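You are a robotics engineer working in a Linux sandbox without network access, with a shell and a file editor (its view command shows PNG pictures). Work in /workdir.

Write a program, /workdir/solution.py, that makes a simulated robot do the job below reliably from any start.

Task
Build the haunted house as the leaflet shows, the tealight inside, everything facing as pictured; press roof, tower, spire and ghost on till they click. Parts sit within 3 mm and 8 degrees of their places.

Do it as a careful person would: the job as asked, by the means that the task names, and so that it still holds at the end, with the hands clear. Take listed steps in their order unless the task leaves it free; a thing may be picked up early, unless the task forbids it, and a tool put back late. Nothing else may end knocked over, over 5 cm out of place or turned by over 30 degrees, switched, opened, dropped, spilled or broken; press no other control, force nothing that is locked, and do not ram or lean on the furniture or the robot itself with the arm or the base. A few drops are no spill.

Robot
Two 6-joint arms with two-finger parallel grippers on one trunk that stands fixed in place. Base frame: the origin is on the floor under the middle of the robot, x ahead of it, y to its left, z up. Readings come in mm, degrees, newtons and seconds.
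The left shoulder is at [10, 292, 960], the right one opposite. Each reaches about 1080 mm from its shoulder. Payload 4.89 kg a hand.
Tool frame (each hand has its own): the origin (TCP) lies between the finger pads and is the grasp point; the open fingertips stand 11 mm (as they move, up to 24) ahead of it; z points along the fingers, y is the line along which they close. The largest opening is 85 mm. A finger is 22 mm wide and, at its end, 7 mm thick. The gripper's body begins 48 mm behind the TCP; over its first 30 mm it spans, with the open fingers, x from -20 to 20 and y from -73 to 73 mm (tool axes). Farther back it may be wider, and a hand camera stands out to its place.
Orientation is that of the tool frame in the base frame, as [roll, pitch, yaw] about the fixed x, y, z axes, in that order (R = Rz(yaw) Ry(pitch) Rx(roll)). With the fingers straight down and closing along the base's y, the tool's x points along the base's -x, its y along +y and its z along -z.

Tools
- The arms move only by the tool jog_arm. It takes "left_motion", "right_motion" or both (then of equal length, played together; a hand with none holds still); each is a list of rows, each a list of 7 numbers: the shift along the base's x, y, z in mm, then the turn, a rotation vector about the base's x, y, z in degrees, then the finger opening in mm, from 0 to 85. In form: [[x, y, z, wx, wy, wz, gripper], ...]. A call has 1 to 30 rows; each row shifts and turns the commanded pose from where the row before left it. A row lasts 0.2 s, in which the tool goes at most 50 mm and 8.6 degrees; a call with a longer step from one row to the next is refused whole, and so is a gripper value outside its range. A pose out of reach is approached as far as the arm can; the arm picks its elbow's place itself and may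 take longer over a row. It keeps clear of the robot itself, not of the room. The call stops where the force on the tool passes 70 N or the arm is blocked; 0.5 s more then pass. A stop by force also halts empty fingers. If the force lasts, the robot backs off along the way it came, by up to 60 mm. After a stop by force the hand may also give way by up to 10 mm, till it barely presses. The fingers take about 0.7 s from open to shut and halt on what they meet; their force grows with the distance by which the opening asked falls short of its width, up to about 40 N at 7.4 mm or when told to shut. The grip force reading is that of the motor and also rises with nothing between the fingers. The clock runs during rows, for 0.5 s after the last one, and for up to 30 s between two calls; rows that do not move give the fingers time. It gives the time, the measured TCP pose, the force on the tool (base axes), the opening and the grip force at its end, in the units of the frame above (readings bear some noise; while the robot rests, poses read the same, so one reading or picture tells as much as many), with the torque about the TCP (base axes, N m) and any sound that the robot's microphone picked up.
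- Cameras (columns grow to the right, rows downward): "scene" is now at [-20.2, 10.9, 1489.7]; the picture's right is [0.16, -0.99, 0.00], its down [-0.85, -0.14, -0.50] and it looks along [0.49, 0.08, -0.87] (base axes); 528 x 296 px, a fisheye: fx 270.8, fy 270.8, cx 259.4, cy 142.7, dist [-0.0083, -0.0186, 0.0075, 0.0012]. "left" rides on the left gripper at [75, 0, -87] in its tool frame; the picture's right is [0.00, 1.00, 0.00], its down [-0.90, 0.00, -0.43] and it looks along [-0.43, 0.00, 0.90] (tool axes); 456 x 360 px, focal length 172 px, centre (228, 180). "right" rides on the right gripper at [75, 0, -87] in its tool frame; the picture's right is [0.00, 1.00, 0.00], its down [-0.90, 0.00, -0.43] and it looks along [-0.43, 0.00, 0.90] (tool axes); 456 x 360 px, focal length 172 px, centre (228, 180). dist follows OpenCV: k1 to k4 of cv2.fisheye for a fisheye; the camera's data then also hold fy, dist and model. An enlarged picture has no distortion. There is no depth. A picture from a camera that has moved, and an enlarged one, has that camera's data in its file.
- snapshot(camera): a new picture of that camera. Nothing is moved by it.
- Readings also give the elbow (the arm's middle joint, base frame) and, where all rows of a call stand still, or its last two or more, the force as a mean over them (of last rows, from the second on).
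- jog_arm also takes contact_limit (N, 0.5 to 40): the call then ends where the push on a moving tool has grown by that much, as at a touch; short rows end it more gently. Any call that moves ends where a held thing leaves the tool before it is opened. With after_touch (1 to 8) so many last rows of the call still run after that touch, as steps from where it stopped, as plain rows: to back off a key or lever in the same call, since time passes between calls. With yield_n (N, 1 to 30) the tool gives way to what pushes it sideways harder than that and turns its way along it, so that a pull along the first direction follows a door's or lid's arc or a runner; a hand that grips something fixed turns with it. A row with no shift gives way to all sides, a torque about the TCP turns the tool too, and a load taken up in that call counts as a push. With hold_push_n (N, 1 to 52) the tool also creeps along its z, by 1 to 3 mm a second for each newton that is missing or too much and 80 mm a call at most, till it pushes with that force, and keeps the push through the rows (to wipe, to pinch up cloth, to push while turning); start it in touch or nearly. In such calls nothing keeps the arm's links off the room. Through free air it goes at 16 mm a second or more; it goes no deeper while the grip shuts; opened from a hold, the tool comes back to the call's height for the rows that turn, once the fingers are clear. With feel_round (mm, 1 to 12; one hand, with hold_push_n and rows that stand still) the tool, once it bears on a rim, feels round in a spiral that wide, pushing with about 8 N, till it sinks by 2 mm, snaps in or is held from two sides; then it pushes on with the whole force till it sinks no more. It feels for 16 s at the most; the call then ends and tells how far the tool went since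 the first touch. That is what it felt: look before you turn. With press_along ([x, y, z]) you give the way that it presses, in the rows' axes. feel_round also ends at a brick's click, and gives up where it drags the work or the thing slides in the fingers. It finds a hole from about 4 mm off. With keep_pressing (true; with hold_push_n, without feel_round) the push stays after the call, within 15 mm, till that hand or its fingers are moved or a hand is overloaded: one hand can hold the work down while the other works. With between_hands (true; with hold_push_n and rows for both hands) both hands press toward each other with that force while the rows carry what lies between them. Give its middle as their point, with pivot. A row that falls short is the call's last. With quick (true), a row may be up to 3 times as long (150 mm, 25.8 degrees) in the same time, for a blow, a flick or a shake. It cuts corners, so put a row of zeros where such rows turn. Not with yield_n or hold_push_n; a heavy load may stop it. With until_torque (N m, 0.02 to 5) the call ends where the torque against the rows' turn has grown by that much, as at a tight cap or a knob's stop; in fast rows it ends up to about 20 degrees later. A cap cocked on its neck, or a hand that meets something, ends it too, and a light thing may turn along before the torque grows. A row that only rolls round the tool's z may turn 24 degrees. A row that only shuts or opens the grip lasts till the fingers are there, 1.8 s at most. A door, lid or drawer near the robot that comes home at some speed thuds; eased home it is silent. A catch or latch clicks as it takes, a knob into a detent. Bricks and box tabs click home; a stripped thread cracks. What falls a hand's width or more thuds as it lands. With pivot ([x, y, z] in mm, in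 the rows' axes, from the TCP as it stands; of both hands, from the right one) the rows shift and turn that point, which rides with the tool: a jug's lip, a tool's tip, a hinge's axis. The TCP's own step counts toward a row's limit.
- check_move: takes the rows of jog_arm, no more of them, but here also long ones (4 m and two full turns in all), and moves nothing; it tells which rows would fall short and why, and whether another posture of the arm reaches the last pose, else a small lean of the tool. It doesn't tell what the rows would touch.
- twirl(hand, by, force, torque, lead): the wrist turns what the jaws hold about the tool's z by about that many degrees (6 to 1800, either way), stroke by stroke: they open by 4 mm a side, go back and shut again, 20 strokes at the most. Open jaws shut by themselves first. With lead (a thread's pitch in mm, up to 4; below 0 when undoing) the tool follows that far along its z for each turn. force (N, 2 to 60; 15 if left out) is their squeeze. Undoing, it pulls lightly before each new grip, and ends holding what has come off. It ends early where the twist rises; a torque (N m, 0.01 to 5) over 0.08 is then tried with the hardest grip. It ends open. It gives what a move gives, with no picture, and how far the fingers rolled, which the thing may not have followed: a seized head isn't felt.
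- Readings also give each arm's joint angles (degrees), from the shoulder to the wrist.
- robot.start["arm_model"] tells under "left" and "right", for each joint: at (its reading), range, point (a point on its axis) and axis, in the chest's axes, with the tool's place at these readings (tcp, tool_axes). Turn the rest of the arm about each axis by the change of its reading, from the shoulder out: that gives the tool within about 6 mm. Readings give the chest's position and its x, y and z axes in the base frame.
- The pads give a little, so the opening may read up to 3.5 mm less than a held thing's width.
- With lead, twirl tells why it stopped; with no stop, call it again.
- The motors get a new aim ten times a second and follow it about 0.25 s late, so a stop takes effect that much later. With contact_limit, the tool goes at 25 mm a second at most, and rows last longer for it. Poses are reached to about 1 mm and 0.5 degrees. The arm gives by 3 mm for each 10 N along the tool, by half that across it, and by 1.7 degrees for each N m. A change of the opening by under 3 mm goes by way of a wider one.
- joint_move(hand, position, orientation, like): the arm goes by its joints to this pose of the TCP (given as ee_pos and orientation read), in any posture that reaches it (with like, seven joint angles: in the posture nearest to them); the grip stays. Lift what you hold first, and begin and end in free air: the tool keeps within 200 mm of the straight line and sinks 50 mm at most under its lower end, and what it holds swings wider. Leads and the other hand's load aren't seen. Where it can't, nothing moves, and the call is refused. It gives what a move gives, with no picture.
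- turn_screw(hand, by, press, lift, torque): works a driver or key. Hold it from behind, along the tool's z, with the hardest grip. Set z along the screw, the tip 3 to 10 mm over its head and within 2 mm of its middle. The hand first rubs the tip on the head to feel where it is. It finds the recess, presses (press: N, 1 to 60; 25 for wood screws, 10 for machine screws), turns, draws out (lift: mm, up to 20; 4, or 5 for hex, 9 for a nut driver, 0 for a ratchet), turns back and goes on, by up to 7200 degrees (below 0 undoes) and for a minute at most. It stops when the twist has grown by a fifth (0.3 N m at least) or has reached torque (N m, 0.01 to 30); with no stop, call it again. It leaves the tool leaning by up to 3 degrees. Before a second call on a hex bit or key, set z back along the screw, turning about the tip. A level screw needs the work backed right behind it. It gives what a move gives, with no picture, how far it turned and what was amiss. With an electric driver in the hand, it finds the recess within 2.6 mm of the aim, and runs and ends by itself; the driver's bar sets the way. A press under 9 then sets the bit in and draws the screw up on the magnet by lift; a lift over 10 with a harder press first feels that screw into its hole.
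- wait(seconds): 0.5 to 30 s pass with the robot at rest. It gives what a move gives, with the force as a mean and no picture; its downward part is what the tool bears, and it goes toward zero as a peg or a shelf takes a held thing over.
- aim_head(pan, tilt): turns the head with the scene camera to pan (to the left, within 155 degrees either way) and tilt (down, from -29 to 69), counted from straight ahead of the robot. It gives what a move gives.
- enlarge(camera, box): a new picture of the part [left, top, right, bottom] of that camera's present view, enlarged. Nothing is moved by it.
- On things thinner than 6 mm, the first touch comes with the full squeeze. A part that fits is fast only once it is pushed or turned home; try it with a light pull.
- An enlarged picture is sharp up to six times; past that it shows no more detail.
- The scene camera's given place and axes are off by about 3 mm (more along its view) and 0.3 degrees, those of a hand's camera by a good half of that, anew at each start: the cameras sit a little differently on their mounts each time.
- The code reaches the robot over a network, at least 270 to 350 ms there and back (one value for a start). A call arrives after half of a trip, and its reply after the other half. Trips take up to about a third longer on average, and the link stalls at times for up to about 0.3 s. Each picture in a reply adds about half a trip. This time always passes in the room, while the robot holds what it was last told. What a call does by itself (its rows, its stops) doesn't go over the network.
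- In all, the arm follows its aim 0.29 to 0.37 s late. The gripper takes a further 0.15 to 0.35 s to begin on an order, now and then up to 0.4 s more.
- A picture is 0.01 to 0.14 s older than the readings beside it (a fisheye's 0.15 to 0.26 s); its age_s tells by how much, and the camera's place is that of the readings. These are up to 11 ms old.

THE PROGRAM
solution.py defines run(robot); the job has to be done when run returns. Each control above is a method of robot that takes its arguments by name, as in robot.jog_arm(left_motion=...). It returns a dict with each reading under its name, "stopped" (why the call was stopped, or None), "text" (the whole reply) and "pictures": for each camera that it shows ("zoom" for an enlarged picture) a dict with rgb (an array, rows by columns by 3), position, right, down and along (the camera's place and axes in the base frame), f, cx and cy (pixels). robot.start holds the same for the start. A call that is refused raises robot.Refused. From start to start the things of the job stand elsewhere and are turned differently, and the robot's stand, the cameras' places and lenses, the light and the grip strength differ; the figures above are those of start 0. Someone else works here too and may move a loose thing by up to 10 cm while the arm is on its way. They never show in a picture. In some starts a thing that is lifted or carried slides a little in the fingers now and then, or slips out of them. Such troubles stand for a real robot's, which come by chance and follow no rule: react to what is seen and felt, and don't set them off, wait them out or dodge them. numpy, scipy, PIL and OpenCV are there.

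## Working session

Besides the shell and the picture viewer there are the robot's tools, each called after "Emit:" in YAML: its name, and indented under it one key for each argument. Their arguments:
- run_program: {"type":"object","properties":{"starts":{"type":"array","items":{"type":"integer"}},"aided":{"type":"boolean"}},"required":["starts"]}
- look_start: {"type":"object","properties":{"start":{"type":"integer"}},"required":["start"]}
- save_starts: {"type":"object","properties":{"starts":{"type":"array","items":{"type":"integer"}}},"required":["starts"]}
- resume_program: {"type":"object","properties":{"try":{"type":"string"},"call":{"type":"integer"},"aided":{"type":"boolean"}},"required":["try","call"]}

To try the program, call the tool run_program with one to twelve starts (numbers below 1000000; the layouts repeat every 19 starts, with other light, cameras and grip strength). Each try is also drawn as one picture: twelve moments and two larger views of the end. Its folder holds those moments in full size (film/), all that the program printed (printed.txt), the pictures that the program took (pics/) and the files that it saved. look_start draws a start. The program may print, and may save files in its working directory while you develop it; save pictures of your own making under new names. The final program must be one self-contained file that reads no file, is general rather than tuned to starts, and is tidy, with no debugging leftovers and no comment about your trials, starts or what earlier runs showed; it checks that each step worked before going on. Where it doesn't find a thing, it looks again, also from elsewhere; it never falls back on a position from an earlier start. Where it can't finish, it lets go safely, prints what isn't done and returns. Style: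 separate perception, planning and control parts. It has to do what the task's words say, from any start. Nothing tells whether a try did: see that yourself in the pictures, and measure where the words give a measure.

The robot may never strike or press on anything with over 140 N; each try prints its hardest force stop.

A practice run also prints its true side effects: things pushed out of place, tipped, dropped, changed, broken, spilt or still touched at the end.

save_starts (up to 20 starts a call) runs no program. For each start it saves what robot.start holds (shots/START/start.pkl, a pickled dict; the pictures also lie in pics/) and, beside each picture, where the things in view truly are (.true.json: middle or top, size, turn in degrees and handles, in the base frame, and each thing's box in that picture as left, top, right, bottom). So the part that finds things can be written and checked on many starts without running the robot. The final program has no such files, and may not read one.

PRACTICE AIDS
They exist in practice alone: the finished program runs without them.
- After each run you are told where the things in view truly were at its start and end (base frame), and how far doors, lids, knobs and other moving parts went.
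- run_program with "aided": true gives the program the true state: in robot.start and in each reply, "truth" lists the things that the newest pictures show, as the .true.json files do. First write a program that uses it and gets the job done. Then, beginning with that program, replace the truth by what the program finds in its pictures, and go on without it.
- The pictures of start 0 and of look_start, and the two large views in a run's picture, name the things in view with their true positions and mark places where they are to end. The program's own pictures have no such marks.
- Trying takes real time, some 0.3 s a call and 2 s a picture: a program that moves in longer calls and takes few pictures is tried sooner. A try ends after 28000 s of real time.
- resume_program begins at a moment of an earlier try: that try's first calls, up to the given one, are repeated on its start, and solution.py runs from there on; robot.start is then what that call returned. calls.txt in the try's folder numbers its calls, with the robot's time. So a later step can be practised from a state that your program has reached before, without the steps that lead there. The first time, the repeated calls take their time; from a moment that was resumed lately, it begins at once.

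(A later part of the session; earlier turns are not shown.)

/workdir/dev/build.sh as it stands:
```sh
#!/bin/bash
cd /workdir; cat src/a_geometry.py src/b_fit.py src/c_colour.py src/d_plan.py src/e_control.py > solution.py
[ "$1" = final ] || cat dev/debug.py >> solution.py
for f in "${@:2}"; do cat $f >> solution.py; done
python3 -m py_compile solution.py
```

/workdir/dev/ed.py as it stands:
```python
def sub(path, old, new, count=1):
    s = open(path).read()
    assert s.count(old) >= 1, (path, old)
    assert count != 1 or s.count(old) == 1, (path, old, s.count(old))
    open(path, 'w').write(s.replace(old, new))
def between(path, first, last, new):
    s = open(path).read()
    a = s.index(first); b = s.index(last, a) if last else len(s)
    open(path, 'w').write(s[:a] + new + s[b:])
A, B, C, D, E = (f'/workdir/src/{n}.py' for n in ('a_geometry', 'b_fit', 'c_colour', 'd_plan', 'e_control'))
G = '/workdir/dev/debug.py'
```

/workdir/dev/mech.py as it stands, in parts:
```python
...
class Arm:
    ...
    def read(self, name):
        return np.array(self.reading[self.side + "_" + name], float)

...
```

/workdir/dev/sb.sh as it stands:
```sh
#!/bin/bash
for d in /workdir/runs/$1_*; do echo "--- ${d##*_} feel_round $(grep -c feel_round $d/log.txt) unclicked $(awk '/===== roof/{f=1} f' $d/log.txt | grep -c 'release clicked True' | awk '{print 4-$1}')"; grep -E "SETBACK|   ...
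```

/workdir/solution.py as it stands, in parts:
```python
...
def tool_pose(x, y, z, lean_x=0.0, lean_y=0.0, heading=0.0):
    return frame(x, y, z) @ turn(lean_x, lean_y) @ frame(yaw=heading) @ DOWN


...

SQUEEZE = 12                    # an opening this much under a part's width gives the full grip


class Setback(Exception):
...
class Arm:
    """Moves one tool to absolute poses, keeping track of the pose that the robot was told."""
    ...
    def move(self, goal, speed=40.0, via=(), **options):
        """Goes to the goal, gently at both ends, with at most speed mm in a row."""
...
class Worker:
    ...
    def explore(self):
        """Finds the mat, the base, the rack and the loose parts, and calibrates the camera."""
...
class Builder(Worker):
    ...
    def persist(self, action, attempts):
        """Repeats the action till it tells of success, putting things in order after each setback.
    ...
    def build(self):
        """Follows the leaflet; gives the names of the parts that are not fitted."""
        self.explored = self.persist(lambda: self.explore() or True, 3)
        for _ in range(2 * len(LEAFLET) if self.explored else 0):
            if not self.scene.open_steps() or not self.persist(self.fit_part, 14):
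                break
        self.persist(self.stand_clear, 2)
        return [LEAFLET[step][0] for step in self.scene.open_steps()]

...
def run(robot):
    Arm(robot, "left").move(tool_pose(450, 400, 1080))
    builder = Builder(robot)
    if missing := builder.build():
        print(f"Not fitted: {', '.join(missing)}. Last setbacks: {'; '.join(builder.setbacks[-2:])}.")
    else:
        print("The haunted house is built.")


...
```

Emit:
run_program:
  starts: [73,74,75,76,77,78,79,80,81,82,83,84]

```text
start 73: the program ran to its end; ended at 653 s after 334 calls; force stops 0; side effects: none; picture: runs/033_start73/film.png
truly, at the start (base frame, mm): house base middle [704.0, -425.0, 780.0], turned -83.0 degrees; door wall middle [538.0, -188.0, 778.0], turned -90.0 degrees; window wall middle [583.0, -188.0, 778.0], turned -90.0 degrees; window wall middle [628.0, -188.0, 778.0], turned -90.0 degrees; window wall middle [673.0, -188.0, 778.0], turned -90.0 degrees; battery tealight middle [608.0, -276.0, 757.0], turned -177.0 degrees; house roof middle [563.0, -567.0, 768.0], turned -82.0 degrees; house tower middle [493.0, -367.0, 762.0], turned -101.0 degrees; tower spire middle [414.0, -607.0, 770.0], turned -31.0 degrees; yard ghost middle [512.0, -427.0, 761.0], turned 162.0 degrees; toy candle middle [588.0, 2.0, 770.0], turned -90.0 degrees; picket fence middle [631.0, -36.0, 766.0], turned -90.0 degrees; grave cross middle [686.0, -36.0, 779.0], turned -90.0 degrees; grinning pumpkin middle [486.0, -28.0, 755.0], turned -76.0 degrees; picket fence middle [631.0, 40.0, 766.0], turned -90.0 degrees; gravestone middle [686.0, 40.0, 776.0], turned -90.0 degrees
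truly, at the end (base frame, mm): house base middle [701.0, -424.0, 780.0], turned -84.0 degrees; door wall middle [675.0, -403.0, 785.0], turned 96.0 degrees; window wall middle [705.0, -367.0, 785.0], turned -174.0 degrees; window wall middle [741.0, -397.0, 785.0], turned 96.0 degrees; window wall middle [711.0, -433.0, 785.0], turned -174.0 degrees; battery tealight middle [708.0, -400.0, 767.0], turned 144.0 degrees; house roof middle [708.0, -400.0, 842.0], turned -84.0 degrees; house tower middle [708.0, -400.0, 885.0], turned -84.0 degrees; tower spire middle [708.0, -400.0, 931.0], turned 19.0 degrees; yard ghost middle [675.0, -479.0, 771.0], turned -84.0 degrees; leg bone middle [664.0, 431.0, 767.0], turned 180.0 degrees; leg bone middle [664.0, 469.0, 767.0], turned 180.0 degrees; arm bone middle [665.0, 393.0, 768.0], turned 180.0 degrees; arm bone middle [665.0, 355.0, 768.0], turned 180.0 degrees; graveyard plinth middle [601.0, 207.0, 771.0], turned -90.0 degrees; raven middle [460.0, 134.0, 757.0], turned -102.0 degrees
The haunted house is built.

start 74: the program ran to its end; ended at 771 s after 383 calls; force stops 0; side effects: none; picture: runs/033_start74/film.png
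truly, at the start (base frame, mm): house base middle [819.0, -276.0, 780.0], turned 21.0 degrees; door wall middle [689.0, -88.0, 778.0], turned -90.0 degrees; window wall middle [734.0, -88.0, 778.0], turned -90.0 degrees; window wall middle [779.0, -88.0, 778.0], turned -90.0 degrees; window wall middle [824.0, -88.0, 778.0], turned -90.0 degrees; battery tealight middle [626.0, -134.0, 757.0], turned -172.0 degrees; house roof middle [747.0, -457.0, 768.0], turned -80.0 degrees; house tower middle [654.0, -405.0, 762.0], turned -45.0 degrees; tower spire middle [621.0, -239.0, 770.0], turned 25.0 degrees; yard ghost middle [574.0, -398.0, 761.0], turned 1.0 degrees; grinning pumpkin middle [636.0, 72.0, 755.0], turned -76.0 degrees; top hat middle [631.0, 157.0, 753.0], turned -90.0 degrees; raven middle [610.0, 234.0, 757.0], turned -102.0 degrees; toy candle middle [738.0, 102.0, 770.0], turned -90.0 degrees; picket fence middle [781.0, 64.0, 766.0], turned -90.0 degrees; picket fence middle [781.0, 140.0, 766.0], turned -90.0 degrees
truly, at the end (base frame, mm): house base middle [818.0, -273.0, 780.0], turned 22.0 degrees; door wall middle [804.0, -303.0, 785.0], turned 22.0 degrees; window wall middle [761.0, -285.0, 785.0], turned 112.0 degrees; window wall middle [779.0, -242.0, 785.0], turned -158.0 degrees; window wall middle [822.0, -260.0, 785.0], turned 112.0 degrees; battery tealight middle [791.0, -272.0, 767.0], turned -150.0 degrees; house roof middle [792.0, -273.0, 842.0], turned 22.0 degrees; house tower middle [792.0, -273.0, 885.0], turned 22.0 degrees; tower spire middle [792.0, -273.0, 931.0], turned 47.0 degrees; yard ghost middle [877.0, -282.0, 771.0], turned 23.0 degrees; raven middle [610.0, 234.0, 757.0], turned -102.0 degrees; top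 hat middle [631.0, 157.0, 753.0], turned -90.0 degrees
The haunted house is built.

start 75: the program ran to its end; ended at 706 s after 348 calls; force stops 0; side effects: none; picture: runs/033_start75/film.png
truly, at the start (base frame, mm): house base middle [437.0, -247.0, 780.0], turned -75.0 degrees; door wall middle [439.0, -88.0, 778.0], turned -90.0 degrees; window wall middle [484.0, -88.0, 778.0], turned -90.0 degrees; window wall middle [529.0, -88.0, 778.0], turned -90.0 degrees; window wall middle [574.0, -88.0, 778.0], turned -90.0 degrees; battery tealight middle [580.0, -218.0, 757.0], turned 145.0 degrees; house roof middle [522.0, -494.0, 768.0], turned 145.0 degrees; house tower middle [299.0, -322.0, 762.0], turned 109.0 degrees; tower spire middle [396.0, -7.0, 770.0], turned -34.0 degrees; yard ghost middle [363.0, -392.0, 761.0], turned 146.0 degrees; grave cross middle [586.0, 64.0, 779.0], turned -90.0 degrees; gravestone middle [586.0, 140.0, 776.0], turned -90.0 degrees; picket fence middle [531.0, 64.0, 766.0], turned -90.0 degrees; picket fence middle [531.0, 140.0, 766.0], turned -90.0 degrees; toy candle middle [488.0, 102.0, 770.0], turned -90.0 degrees; leaflet middle [795.0, 307.0, 907.0], turned -90.0 degrees
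truly, at the end (base frame, mm): house base middle [486.0, -328.0, 780.0], turned -74.0 degrees; door wall middle [457.0, -312.0, 785.0], turned 106.0 degrees; window wall middle [479.0, -271.0, 785.0], turned -164.0 degrees; window wall middle [521.0, -293.0, 785.0], turned 106.0 degrees; window wall middle [498.0, -334.0, 785.0], turned -164.0 degrees; battery tealight middle [488.0, -303.0, 767.0], turned 146.0 degrees; house roof middle [489.0, -303.0, 842.0], turned -164.0 degrees; house tower middle [489.0, -303.0, 885.0], turned 107.0 degrees; tower spire middle [489.0, -303.0, 931.0], turned -78.0 degrees; yard ghost middle [471.0, -387.0, 771.0], turned -74.0 degrees; arm bone middle [565.0, 455.0, 768.0], turned 180.0 degrees; graveyard plinth middle [501.0, 307.0, 771.0], turned -90.0 degrees; arm bone middle [565.0, 493.0, 768.0], turned 180.0 degrees; leg bone middle [564.0, 531.0, 767.0], turned -180.0 degrees; leg bone middle [564.0, 569.0, 767.0], turned 180.0 degrees; raven middle [360.0, 234.0, 757.0], turned -102.0 degrees
The haunted house is built.

start 76: the program ran to its end; ended at 609 s after 309 calls; force stops 0; side effects: none; picture: runs/033_start76/film.png
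truly, at the start (base frame, mm): house base middle [837.0, -216.0, 780.0], turned -1.0 degrees; door wall middle [689.0, -88.0, 778.0], turned -90.0 degrees; window wall middle [734.0, -88.0, 778.0], turned -90.0 degrees; window wall middle [779.0, -88.0, 778.0], turned -90.0 degrees; window wall middle [824.0, -88.0, 778.0], turned -90.0 degrees; battery tealight middle [588.0, -78.0, 757.0], turned 43.0 degrees; house roof middle [654.0, -205.0, 768.0], turned 57.0 degrees; house tower middle [677.0, -343.0, 762.0], turned -53.0 degrees; tower spire middle [611.0, -398.0, 770.0], turned 178.0 degrees; yard ghost middle [547.0, -154.0, 761.0], turned -19.0 degrees; grinning pumpkin middle [636.0, 72.0, 755.0], turned -76.0 degrees; top hat middle [631.0, 157.0, 753.0], turned -90.0 degrees; toy candle middle [738.0, 102.0, 770.0], turned -90.0 degrees; raven middle [610.0, 234.0, 757.0], turned -102.0 degrees; picket fence middle [781.0, 64.0, 766.0], turned -90.0 degrees; picket fence middle [781.0, 140.0, 766.0], turned -90.0 degrees
truly, at the end (base frame, mm): house base middle [836.0, -219.0, 780.0], turned -2.0 degrees; door wall middle [811.0, -241.0, 785.0], turned 178.0 degrees; window wall middle [779.0, -207.0, 785.0], turned -93.0 degrees; battery tealight middle [813.0, -209.0, 767.0], turned 39.0 degrees; house roof middle [813.0, -208.0, 842.0], turned 87.0 degrees; house tower middle [813.0, -208.0, 885.0], turned -93.0 degrees; tower spire middle [813.0, -208.0, 931.0], turned 175.0 degrees; yard ghost middle [887.0, -252.0, 771.0], turned -3.0 degrees; raven middle [610.0, 234.0, 757.0], turned -102.0 degrees; top hat middle [631.0, 157.0, 753.0], turned -90.0 degrees
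The haunted house is built.

start 77: the program ran to its end; ended at 670 s after 344 calls; force stops 0; side effects: none; picture: runs/033_start77/film.png
truly, at the start (base frame, mm): house base middle [688.0, -236.0, 780.0], turned -102.0 degrees; door wall middle [689.0, -88.0, 778.0], turned -90.0 degrees; window wall middle [734.0, -88.0, 778.0], turned -90.0 degrees; window wall middle [779.0, -88.0, 778.0], turned -90.0 degrees; window wall middle [824.0, -88.0, 778.0], turned -90.0 degrees; battery tealight middle [589.0, -365.0, 757.0], turned 7.0 degrees; house roof middle [599.0, -485.0, 768.0], turned 34.0 degrees; house tower middle [807.0, -374.0, 762.0], turned 96.0 degrees; tower spire middle [542.0, -288.0, 770.0], turned -62.0 degrees; yard ghost middle [815.0, -163.0, 761.0], turned -174.0 degrees; grinning pumpkin middle [636.0, 72.0, 755.0], turned -76.0 degrees; top hat middle [631.0, 157.0, 753.0], turned -90.0 degrees; toy candle middle [738.0, 102.0, 770.0], turned -90.0 degrees; raven middle [610.0, 234.0, 757.0], turned -102.0 degrees; picket fence middle [781.0, 64.0, 766.0], turned -90.0 degrees; picket fence middle [781.0, 140.0, 766.0], turned -90.0 degrees
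truly, at the end (base frame, mm): house base middle [685.0, -237.0, 780.0], turned -104.0 degrees; door wall middle [669.0, -207.0, 785.0], turned -104.0 degrees; window wall middle [708.0, -184.0, 785.0], turned 166.0 degrees; window wall middle [733.0, -224.0, 785.0], turned -104.0 degrees; window wall middle [693.0, -248.0, 785.0], turned 166.0 degrees; battery tealight middle [701.0, -216.0, 767.0], turned -7.0 degrees; house roof middle [701.0, -216.0, 842.0], turned 76.0 degrees; house tower middle [701.0, -216.0, 885.0], turned 76.0 degrees; tower spire middle [701.0, -216.0, 931.0], turned -91.0 degrees; yard ghost middle [643.0, -280.0, 771.0], turned -104.0 degrees; raven middle [610.0, 234.0, 757.0], turned -102.0 degrees; top hat middle [631.0, 157.0, 753.0], turned -90.0 degrees
The haunted house is built.

start 78: the program ran to its end; ended at 890 s after 417 calls; force stops 0; side effects: none; picture: runs/033_start78/film.png
truly, at the start (base frame, mm): house base middle [770.0, -286.0, 780.0], turned -4.0 degrees; door wall middle [739.0, -138.0, 778.0], turned -90.0 degrees; window wall middle [784.0, -138.0, 778.0], turned -90.0 degrees; window wall middle [829.0, -138.0, 778.0], turned -90.0 degrees; window wall middle [874.0, -138.0, 778.0], turned -90.0 degrees; battery tealight middle [952.0, -186.0, 757.0], turned 146.0 degrees; house roof middle [755.0, -513.0, 768.0], turned 20.0 degrees; house tower middle [956.0, -387.0, 762.0], turned -54.0 degrees; tower spire middle [621.0, -138.0, 770.0], turned -177.0 degrees; yard ghost middle [912.0, -576.0, 761.0], turned 109.0 degrees; grinning pumpkin middle [686.0, 22.0, 755.0], turned -76.0 degrees; top hat middle [681.0, 107.0, 753.0], turned -90.0 degrees; raven middle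 [660.0, 184.0, 757.0], turned -102.0 degrees; toy candle middle [788.0, 52.0, 770.0], turned -90.0 degrees; picket fence middle [831.0, 14.0, 766.0], turned -90.0 degrees; picket fence middle [831.0, 90.0, 766.0], turned -90.0 degrees
truly, at the end (base frame, mm): house base middle [769.0, -289.0, 780.0], turned -5.0 degrees; door wall middle [743.0, -310.0, 785.0], turned 175.0 degrees; window wall middle [713.0, -274.0, 785.0], turned -95.0 degrees; window wall middle [749.0, -244.0, 785.0], turned 175.0 degrees; window wall middle [779.0, -280.0, 785.0], turned -95.0 degrees; battery tealight middle [746.0, -277.0, 767.0], turned 141.0 degrees; house roof middle [746.0, -277.0, 842.0], turned -5.0 degrees; house tower middle [746.0, -277.0, 885.0], turned -95.0 degrees; tower spire middle [746.0, -277.0, 931.0], turned 179.0 degrees; yard ghost middle [818.0, -324.0, 771.0], turned -4.0 degrees; raven middle [660.0, 184.0, 757.0], turned -102.0 degrees
The haunted house is built.

start 79: the program ran to its end; ended at 784 s after 376 calls; force stops 0; side effects: none; picture: runs/033_start79/film.png
truly, at the start (base frame, mm): house base middle [561.0, -253.0, 780.0], turned 61.0 degrees; door wall middle [539.0, -88.0, 778.0], turned -90.0 degrees; window wall middle [584.0, -88.0, 778.0], turned -90.0 degrees; window wall middle [629.0, -88.0, 778.0], turned -90.0 degrees; window wall middle [674.0, -88.0, 778.0], turned -90.0 degrees; battery tealight middle [536.0, 3.0, 757.0], turned 10.0 degrees; house roof middle [684.0, -426.0, 768.0], turned 83.0 degrees; house tower middle [464.0, -42.0, 762.0], turned 96.0 degrees; tower spire middle [541.0, -430.0, 770.0], turned 133.0 degrees; yard ghost middle [729.0, -148.0, 761.0], turned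 -53.0 degrees; picket fence middle [631.0, 64.0, 766.0], turned -90.0 degrees; grave cross middle [686.0, 64.0, 779.0], turned -90.0 degrees; toy candle middle [588.0, 102.0, 770.0], turned -90.0 degrees; grinning pumpkin middle [486.0, 72.0, 755.0], turned -76.0 degrees; picket fence middle [631.0, 140.0, 766.0], turned -90.0 degrees; gravestone middle [686.0, 140.0, 776.0], turned -90.0 degrees
truly, at the end (base frame, mm): house base middle [559.0, -256.0, 780.0], turned 60.0 degrees; door wall middle [567.0, -288.0, 785.0], turned -120.0 degrees; window wall middle [522.0, -300.0, 785.0], turned 150.0 degrees; window wall middle [510.0, -255.0, 785.0], turned -120.0 degrees; window wall middle [555.0, -243.0, 785.0], turned 150.0 degrees; battery tealight middle [539.0, -272.0, 767.0], turned -66.0 degrees; house roof middle [539.0, -272.0, 842.0], turned -30.0 degrees; house tower middle [539.0, -272.0, 885.0], turned 60.0 degrees; tower spire middle [539.0, -272.0, 931.0], turned -152.0 degrees; yard ghost middle [612.0, -226.0, 771.0], turned 59.0 degrees; raven middle [460.0, 234.0, 757.0], turned -102.0 degrees; graveyard plinth middle [601.0, 307.0, 771.0], turned -90.0 degrees; arm bone middle [665.0, 455.0, 768.0], turned 180.0 degrees; arm bone middle [665.0, 493.0, 768.0], turned 180.0 degrees; leg bone middle [664.0, 531.0, 767.0], turned -180.0 degrees; top hat middle [481.0, 157.0, 753.0], turned -90.0 degrees
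The haunted house is built.

start 80: the program ran to its end; ended at 749 s after 354 calls; force stops 0; side effects: none; picture: runs/033_start80/film.png
truly, at the start (base frame, mm): house base middle [736.0, -320.0, 780.0], turned 92.0 degrees; door wall middle [689.0, -188.0, 778.0], turned -90.0 degrees; window wall middle [734.0, -188.0, 778.0], turned -90.0 degrees; window wall middle [779.0, -188.0, 778.0], turned -90.0 degrees; window wall middle [824.0, -188.0, 778.0], turned -90.0 degrees; battery tealight middle [610.0, -175.0, 757.0], turned 158.0 degrees; house roof middle [776.0, -533.0, 768.0], turned 0.0 degrees; house tower middle [592.0, -493.0, 762.0], turned 70.0 degrees; tower spire middle [643.0, -596.0, 770.0], turned -119.0 degrees; top hat middle [631.0, 57.0, 753.0], turned -90.0 degrees; grinning pumpkin middle [636.0, -28.0, 755.0], turned -76.0 degrees; raven middle [610.0, 134.0, 757.0], turned -102.0 degrees; toy candle middle [738.0, 2.0, 770.0], turned -90.0 degrees; picket fence middle [781.0, 40.0, 766.0], turned -90.0 degrees; picket fence middle [781.0, -36.0, 766.0], turned -90.0 degrees; grave cross middle [836.0, -36.0, 779.0], turned -90.0 degrees
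truly, at the end (base frame, mm): house base middle [680.0, -340.0, 780.0], turned 91.0 degrees; door wall middle [704.0, -363.0, 785.0], turned 91.0 degrees; window wall middle [671.0, -397.0, 785.0], turned -179.0 degrees; window wall middle [638.0, -365.0, 785.0], turned 91.0 degrees; battery tealight middle [670.0, -364.0, 767.0], turned 145.0 degrees; house roof middle [671.0, -364.0, 842.0], turned 1.0 degrees; house tower middle [671.0, -364.0, 885.0], turned 91.0 degrees; tower spire middle [671.0, -364.0, 931.0], turned -28.0 degrees; yard ghost middle [709.0, -287.0, 771.0], turned 92.0 degrees; raven middle [610.0, 134.0, 757.0], turned -102.0 degrees
The haunted house is built.

start 81: the program ran to its end; ended at 855 s after 416 calls; force stops 0; side effects: none; picture: runs/033_start81/film.png
truly, at the start (base frame, mm): house base middle [788.0, -232.0, 780.0], turned -163.0 degrees; door wall middle [639.0, -88.0, 778.0], turned -90.0 degrees; window wall middle [684.0, -88.0, 778.0], turned -90.0 degrees; window wall middle [729.0, -88.0, 778.0], turned -90.0 degrees; window wall middle [774.0, -88.0, 778.0], turned -90.0 degrees; battery tealight middle [542.0, -43.0, 757.0], turned 109.0 degrees; house roof middle [604.0, -243.0, 768.0], turned -149.0 degrees; house tower middle [610.0, -391.0, 762.0], turned 100.0 degrees; tower spire middle [730.0, -389.0, 770.0], turned -93.0 degrees; yard ghost middle [684.0, -497.0, 761.0], turned 4.0 degrees; grinning pumpkin middle [586.0, 72.0, 755.0], turned -76.0 degrees; top hat middle [581.0, 157.0, 753.0], turned -90.0 degrees; toy candle middle [688.0, 102.0, 770.0], turned -90.0 degrees; raven middle [560.0, 234.0, 757.0], turned -102.0 degrees; picket fence middle [731.0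, 140.0, 766.0], turned -90.0 degrees; picket fence middle [731.0, 64.0, 766.0], turned -90.0 degrees
truly, at the end (base frame, mm): house base middle [784.0, -231.0, 780.0], turned -164.0 degrees; door wall middle [801.0, -202.0, 785.0], turned -164.0 degrees; window wall middle [842.0, -225.0, 785.0], turned 105.0 degrees; window wall middle [819.0, -266.0, 785.0], turned -164.0 degrees; window wall middle [779.0, -244.0, 785.0], turned 106.0 degrees; battery tealight middle [810.0, -235.0, 767.0], turned 95.0 degrees; house roof middle [810.0, -235.0, 842.0], turned -164.0 degrees; house tower middle [810.0, -235.0, 885.0], turned 105.0 degrees; tower spire middle [810.0, -235.0, 931.0], turned -77.0 degrees; yard ghost middle [726.0, -216.0, 771.0], turned -164.0 degrees; raven middle [560.0, 234.0, 757.0], turned -102.0 degrees; graveyard plinth middle [701.0, 307.0, 771.0], turned -90.0 degrees; top hat middle [581.0, 157.0, 753.0], turned -90.0 degrees; grinning pumpkin middle [586.0, 72.0, 755.0], turned -76.0 degrees
The haunted house is built.

start 82: the program ran to its end; ended at 661 s after 331 calls; force stops 0; side effects: none; picture: runs/033_start82/film.png
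truly, at the start (base frame, mm): house base middle [765.0, -259.0, 780.0], turned -144.0 degrees; door wall middle [739.0, -88.0, 778.0], turned -90.0 degrees; window wall middle [784.0, -88.0, 778.0], turned -90.0 degrees; window wall middle [829.0, -88.0, 778.0], turned -90.0 degrees; window wall middle [874.0, -88.0, 778.0], turned -90.0 degrees; battery tealight middle [880.0, -7.0, 757.0], turned 169.0 degrees; house roof middle [869.0, -436.0, 768.0], turned -151.0 degrees; house tower middle [911.0, -214.0, 762.0], turned -119.0 degrees; tower spire middle [629.0, -415.0, 770.0], turned -124.0 degrees; yard ghost middle [599.0, -332.0, 761.0], turned 136.0 degrees; grinning pumpkin middle [686.0, 72.0, 755.0], turned -76.0 degrees; top hat middle [681.0, 157.0, 753.0], turned -90.0 degrees; toy candle middle [788.0, 102.0, 770.0], turned -90.0 degrees; picket fence middle [831.0, 64.0, 766.0], turned -90.0 degrees; raven middle [660.0, 234.0, 757.0], turned -102.0 degrees; picket fence middle [831.0, 140.0, 766.0], turned -90.0 degrees
truly, at the end (base frame, mm): house base middle [762.0, -260.0, 780.0], turned -145.0 degrees; door wall middle [769.0, -227.0, 785.0], turned -145.0 degrees; window wall middle [814.0, -235.0, 785.0], turned 124.0 degrees; window wall middle [806.0, -281.0, 785.0], turned -145.0 degrees; window wall middle [760.0, -273.0, 785.0], turned -55.0 degrees; battery tealight middle [787.0, -255.0, 767.0], turned 129.0 degrees; house roof middle [787.0, -254.0, 842.0], turned -56.0 degrees; house tower middle [787.0, -254.0, 885.0], turned -56.0 degrees; tower spire middle [787.0, -254.0, 931.0], turned -89.0 degrees; yard ghost middle [701.0, -264.0, 771.0], turned -145.0 degrees; raven middle [660.0, 234.0, 757.0], turned -102.0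 degrees
The haunted house is built.

start 83: the program ran to its end; ended at 855 s after 399 calls; force stops 0; side effects: none; picture: runs/033_start83/film.png
truly, at the start (base frame, mm): house base middle [740.0, -269.0, 780.0], turned -84.0 degrees; door wall middle [739.0, -88.0, 778.0], turned -90.0 degrees; window wall middle [784.0, -88.0, 778.0], turned -90.0 degrees; window wall middle [829.0, -88.0, 778.0], turned -90.0 degrees; window wall middle [874.0, -88.0, 778.0], turned -90.0 degrees; battery tealight middle [795.0, -408.0, 757.0], turned 92.0 degrees; house roof middle [894.0, -309.0, 768.0], turned -74.0 degrees; house tower middle [655.0, -102.0, 762.0], turned 156.0 degrees; tower spire middle [656.0, -490.0, 770.0], turned 126.0 degrees; yard ghost middle [823.0, -524.0, 761.0], turned 40.0 degrees; grinning pumpkin middle [686.0, 72.0, 755.0], turned -76.0 degrees; top hat middle [681.0, 157.0, 753.0], turned -90.0 degrees; raven middle [660.0, 234.0, 757.0], turned -102.0 degrees; toy candle middle [788.0, 102.0, 770.0], turned -90.0 degrees; picket fence middle [831.0, 64.0, 766.0], turned -90.0 degrees; picket fence middle [831.0, 140.0, 766.0], turned -90.0 degrees
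truly, at the end (base frame, mm): house base middle [737.0, -269.0, 780.0], turned -83.0 degrees; door wall middle [712.0, -248.0, 785.0], turned 97.0 degrees; window wall middle [741.0, -211.0, 785.0], turned -173.0 degrees; window wall middle [778.0, -240.0, 785.0], turned 97.0 degrees; window wall middle [749.0, -276.0, 785.0], turned 7.0 degrees; battery tealight middle [745.0, -244.0, 767.0], turned 99.0 degrees; house roof middle [745.0, -244.0, 842.0], turned -83.0 degrees; house tower middle [745.0, -244.0, 885.0], turned -173.0 degrees; tower spire middle [745.0, -244.0, 931.0], turned -150.0 degrees; yard ghost middle [713.0, -324.0, 771.0], turned -83.0 degrees; raven middle [660.0, 234.0, 757.0], turned -102.0 degrees
The haunted house is built.

start 84: the program ran to its end; ended at 597 s after 323 calls; force stops 0; side effects: none; picture: runs/033_start84/film.png
truly, at the start (base frame, mm): house base middle [634.0, -399.0, 780.0], turned 178.0 degrees; door wall middle [538.0, -188.0, 778.0], turned -90.0 degrees; window wall middle [583.0, -188.0, 778.0], turned -90.0 degrees; window wall middle [628.0, -188.0, 778.0], turned -90.0 degrees; window wall middle [673.0, -188.0, 778.0], turned -90.0 degrees; battery tealight middle [439.0, -584.0, 757.0], turned 16.0 degrees; house roof middle [592.0, -562.0, 768.0], turned 45.0 degrees; house tower middle [487.0, -349.0, 762.0], turned 85.0 degrees; tower spire middle [435.0, -210.0, 770.0], turned -144.0 degrees; yard ghost middle [399.0, -334.0, 761.0], turned -130.0 degrees; grinning pumpkin middle [486.0, -28.0, 755.0], turned -76.0 degrees; toy candle middle [588.0, 2.0, 770.0], turned -90.0 degrees; top hat middle [481.0, 57.0, 753.0], turned -90.0 degrees; picket fence middle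 [631.0, -36.0, 766.0], turned -90.0 degrees; picket fence middle [631.0, 40.0, 766.0], turned -90.0 degrees; grave cross middle [686.0, -36.0, 779.0], turned -90.0 degrees
truly, at the end (base frame, mm): house base middle [634.0, -399.0, 780.0], turned 178.0 degrees; door wall middle [659.0, -377.0, 785.0], turned 178.0 degrees; window wall middle [691.0, -411.0, 785.0], turned 88.0 degrees; window wall middle [656.0, -443.0, 785.0], turned 178.0 degrees; window wall middle [625.0, -409.0, 785.0], turned 88.0 degrees; battery tealight middle [657.0, -410.0, 767.0], turned 44.0 degrees; house roof middle [658.0, -410.0, 842.0], turned 88.0 degrees; house tower middle [658.0, -410.0, 885.0], turned 88.0 degrees; tower spire middle [658.0, -410.0, 931.0], turned -161.0 degrees; yard ghost middle [583.0, -367.0, 771.0], turned 178.0 degrees; leg bone middle [664.0, 431.0, 767.0], turned 180.0 degrees; leg bone middle [664.0, 469.0, 767.0], turned 180.0 degrees; arm bone middle [665.0, 393.0, 768.0], turned 180.0 degrees; arm bone middle [665.0, 355.0, 768.0], turned 180.0 degrees; graveyard plinth middle [601.0, 207.0, 771.0], turned -90.0 degrees; raven middle [460.0, 134.0, 757.0], turned -102.0 degrees
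The haunted house is built.
```

```bash
cd /workdir && dev/sb.sh 033; cp -r src old/src_033
```

```text
--- start73 feel_round 0 unclicked 0
--- start74 feel_round 0 unclicked 0
!!! SETBACK 360.3 stopped in row 11 (right hand): the held thing left the tool
  locate door wall 4.0s ('[692.5 -129.4 744.3 yaw -14.2 tilt 90.3]', [683.9, -163.4, 744.2]
--- start75 feel_round 0 unclicked 0
!!! SETBACK 73.7 the views of the base disagree
--- start76 feel_round 1 unclicked 0
--- start77 feel_round 1 unclicked 0
--- start78 feel_round 0 unclicked 0
!!! SETBACK 418.4 stopped in row 16 (right hand): the held thing left the tool
  locate roof 8.7s ('[683.2 -374.9 741.4 yaw 64.9 tilt 4.1]', [682.4, -376.7, 769.3]
!!! SETBACK 743.5 stopped in row 23 (right hand): the held thing left the tool
  locate ghost 5.0s ('[719.0 -387.0 739.7 yaw 1.0 tilt 0.0]', [719.0, -387.0, 760.0]
--- start79 feel_round 0 unclicked 0
!!! SETBACK 458.1 stopped in row 15 (right hand): the held thing left the tool
  locate tower 3.6s ('[487.8 -158.8 757.5 yaw -18.1 tilt 89.7]', [480.9, -179.7, 757.6]
  locate tower 3.3s ('[429.4 -174.3 740.3 yaw -17.7 tilt 0.0]', [429.4, -174.3, 762.3]
--- start80 feel_round 0 unclicked 0
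!!! SETBACK 67.8 the views of the base disagree
--- start81 feel_round 0 unclicked 0
!!! SETBACK 618.7 stopped in row 10 (right hand): the held thing left the tool
  locate ghost 5.4s ('[678.4 -486.0 739.6 yaw 11.6 tilt 0.0]', [678.4, -486.0, 759.9]
--- start82 feel_round 0 unclicked 0
--- start83 feel_round 1 unclicked 0
!!! SETBACK 467.3 the tower is not where it was
  locate tower 3.6s ('[633.8 -196.7 740.1 yaw 65.8 tilt 0.0]', [633.8, -196.7, 762.1]
--- start84 feel_round 0 unclicked 0
```

View /workdir/runs/033_start76/film.png

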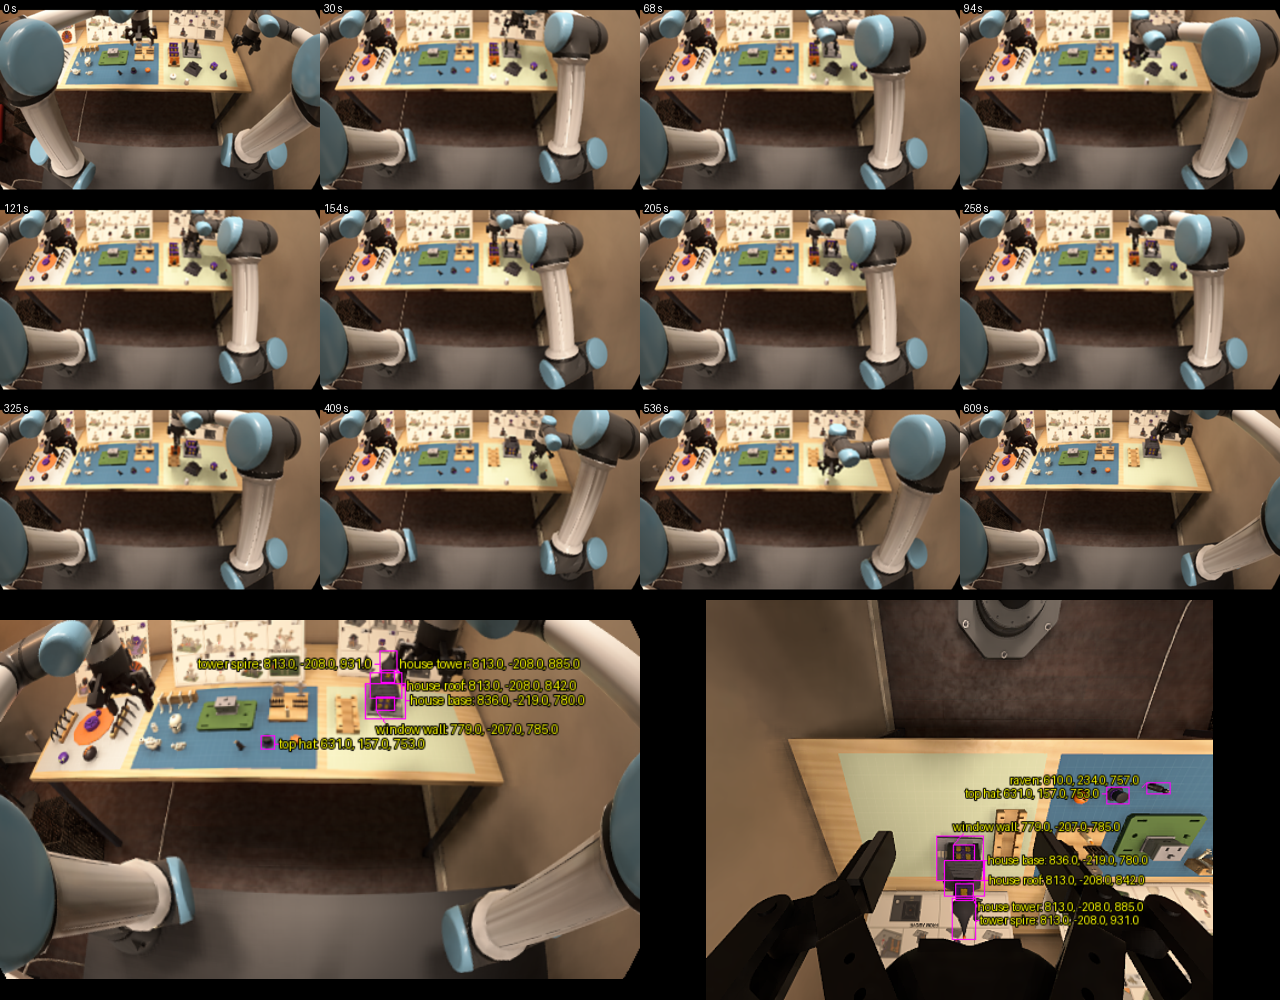

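```bash
cd /workdir && python3 - <<'EOF'
exec(open('/workdir/dev/ed.py').read())
sub(E, '''        self.explored = self.persist(lambda: self.explore() or True, 3)
''', '''        self.persist(lambda: Arm(self.robot, "left").move(ASIDE), 1)
        self.explored = self.persist(lambda: self.explore() or True, 3)
''')
sub(E, '''    Arm(robot, "left").move(tool_pose(450, 400, 1080))
''', '')
sub(E, '''SQUEEZE = 12                    # an opening this much under a part's width gives the full grip
''', '''SQUEEZE = 12                            # an opening this much under a part's width gives the full grip
ASIDE = tool_pose(450, 400, 1080)       # where the left hand waits, out of the right one's way
''')
EOF
dev/build.sh final && awk 'length>120' solution.py; wc solution.py; grep -n -i -E "print|open\(|truth|debug|trial|start [0-9]" solution.py; python3 -m pyflakes solution.py 2>&1 | head
```

```text
 1909 11501 97038 solution.py
1907:        print(f"Not fitted: {', '.join(missing)}. Last setbacks: {'; '.join(builder.setbacks[-2:])}.")
1909:        print("The haunted house is built.")
python3.13: No module named pyflakes
```

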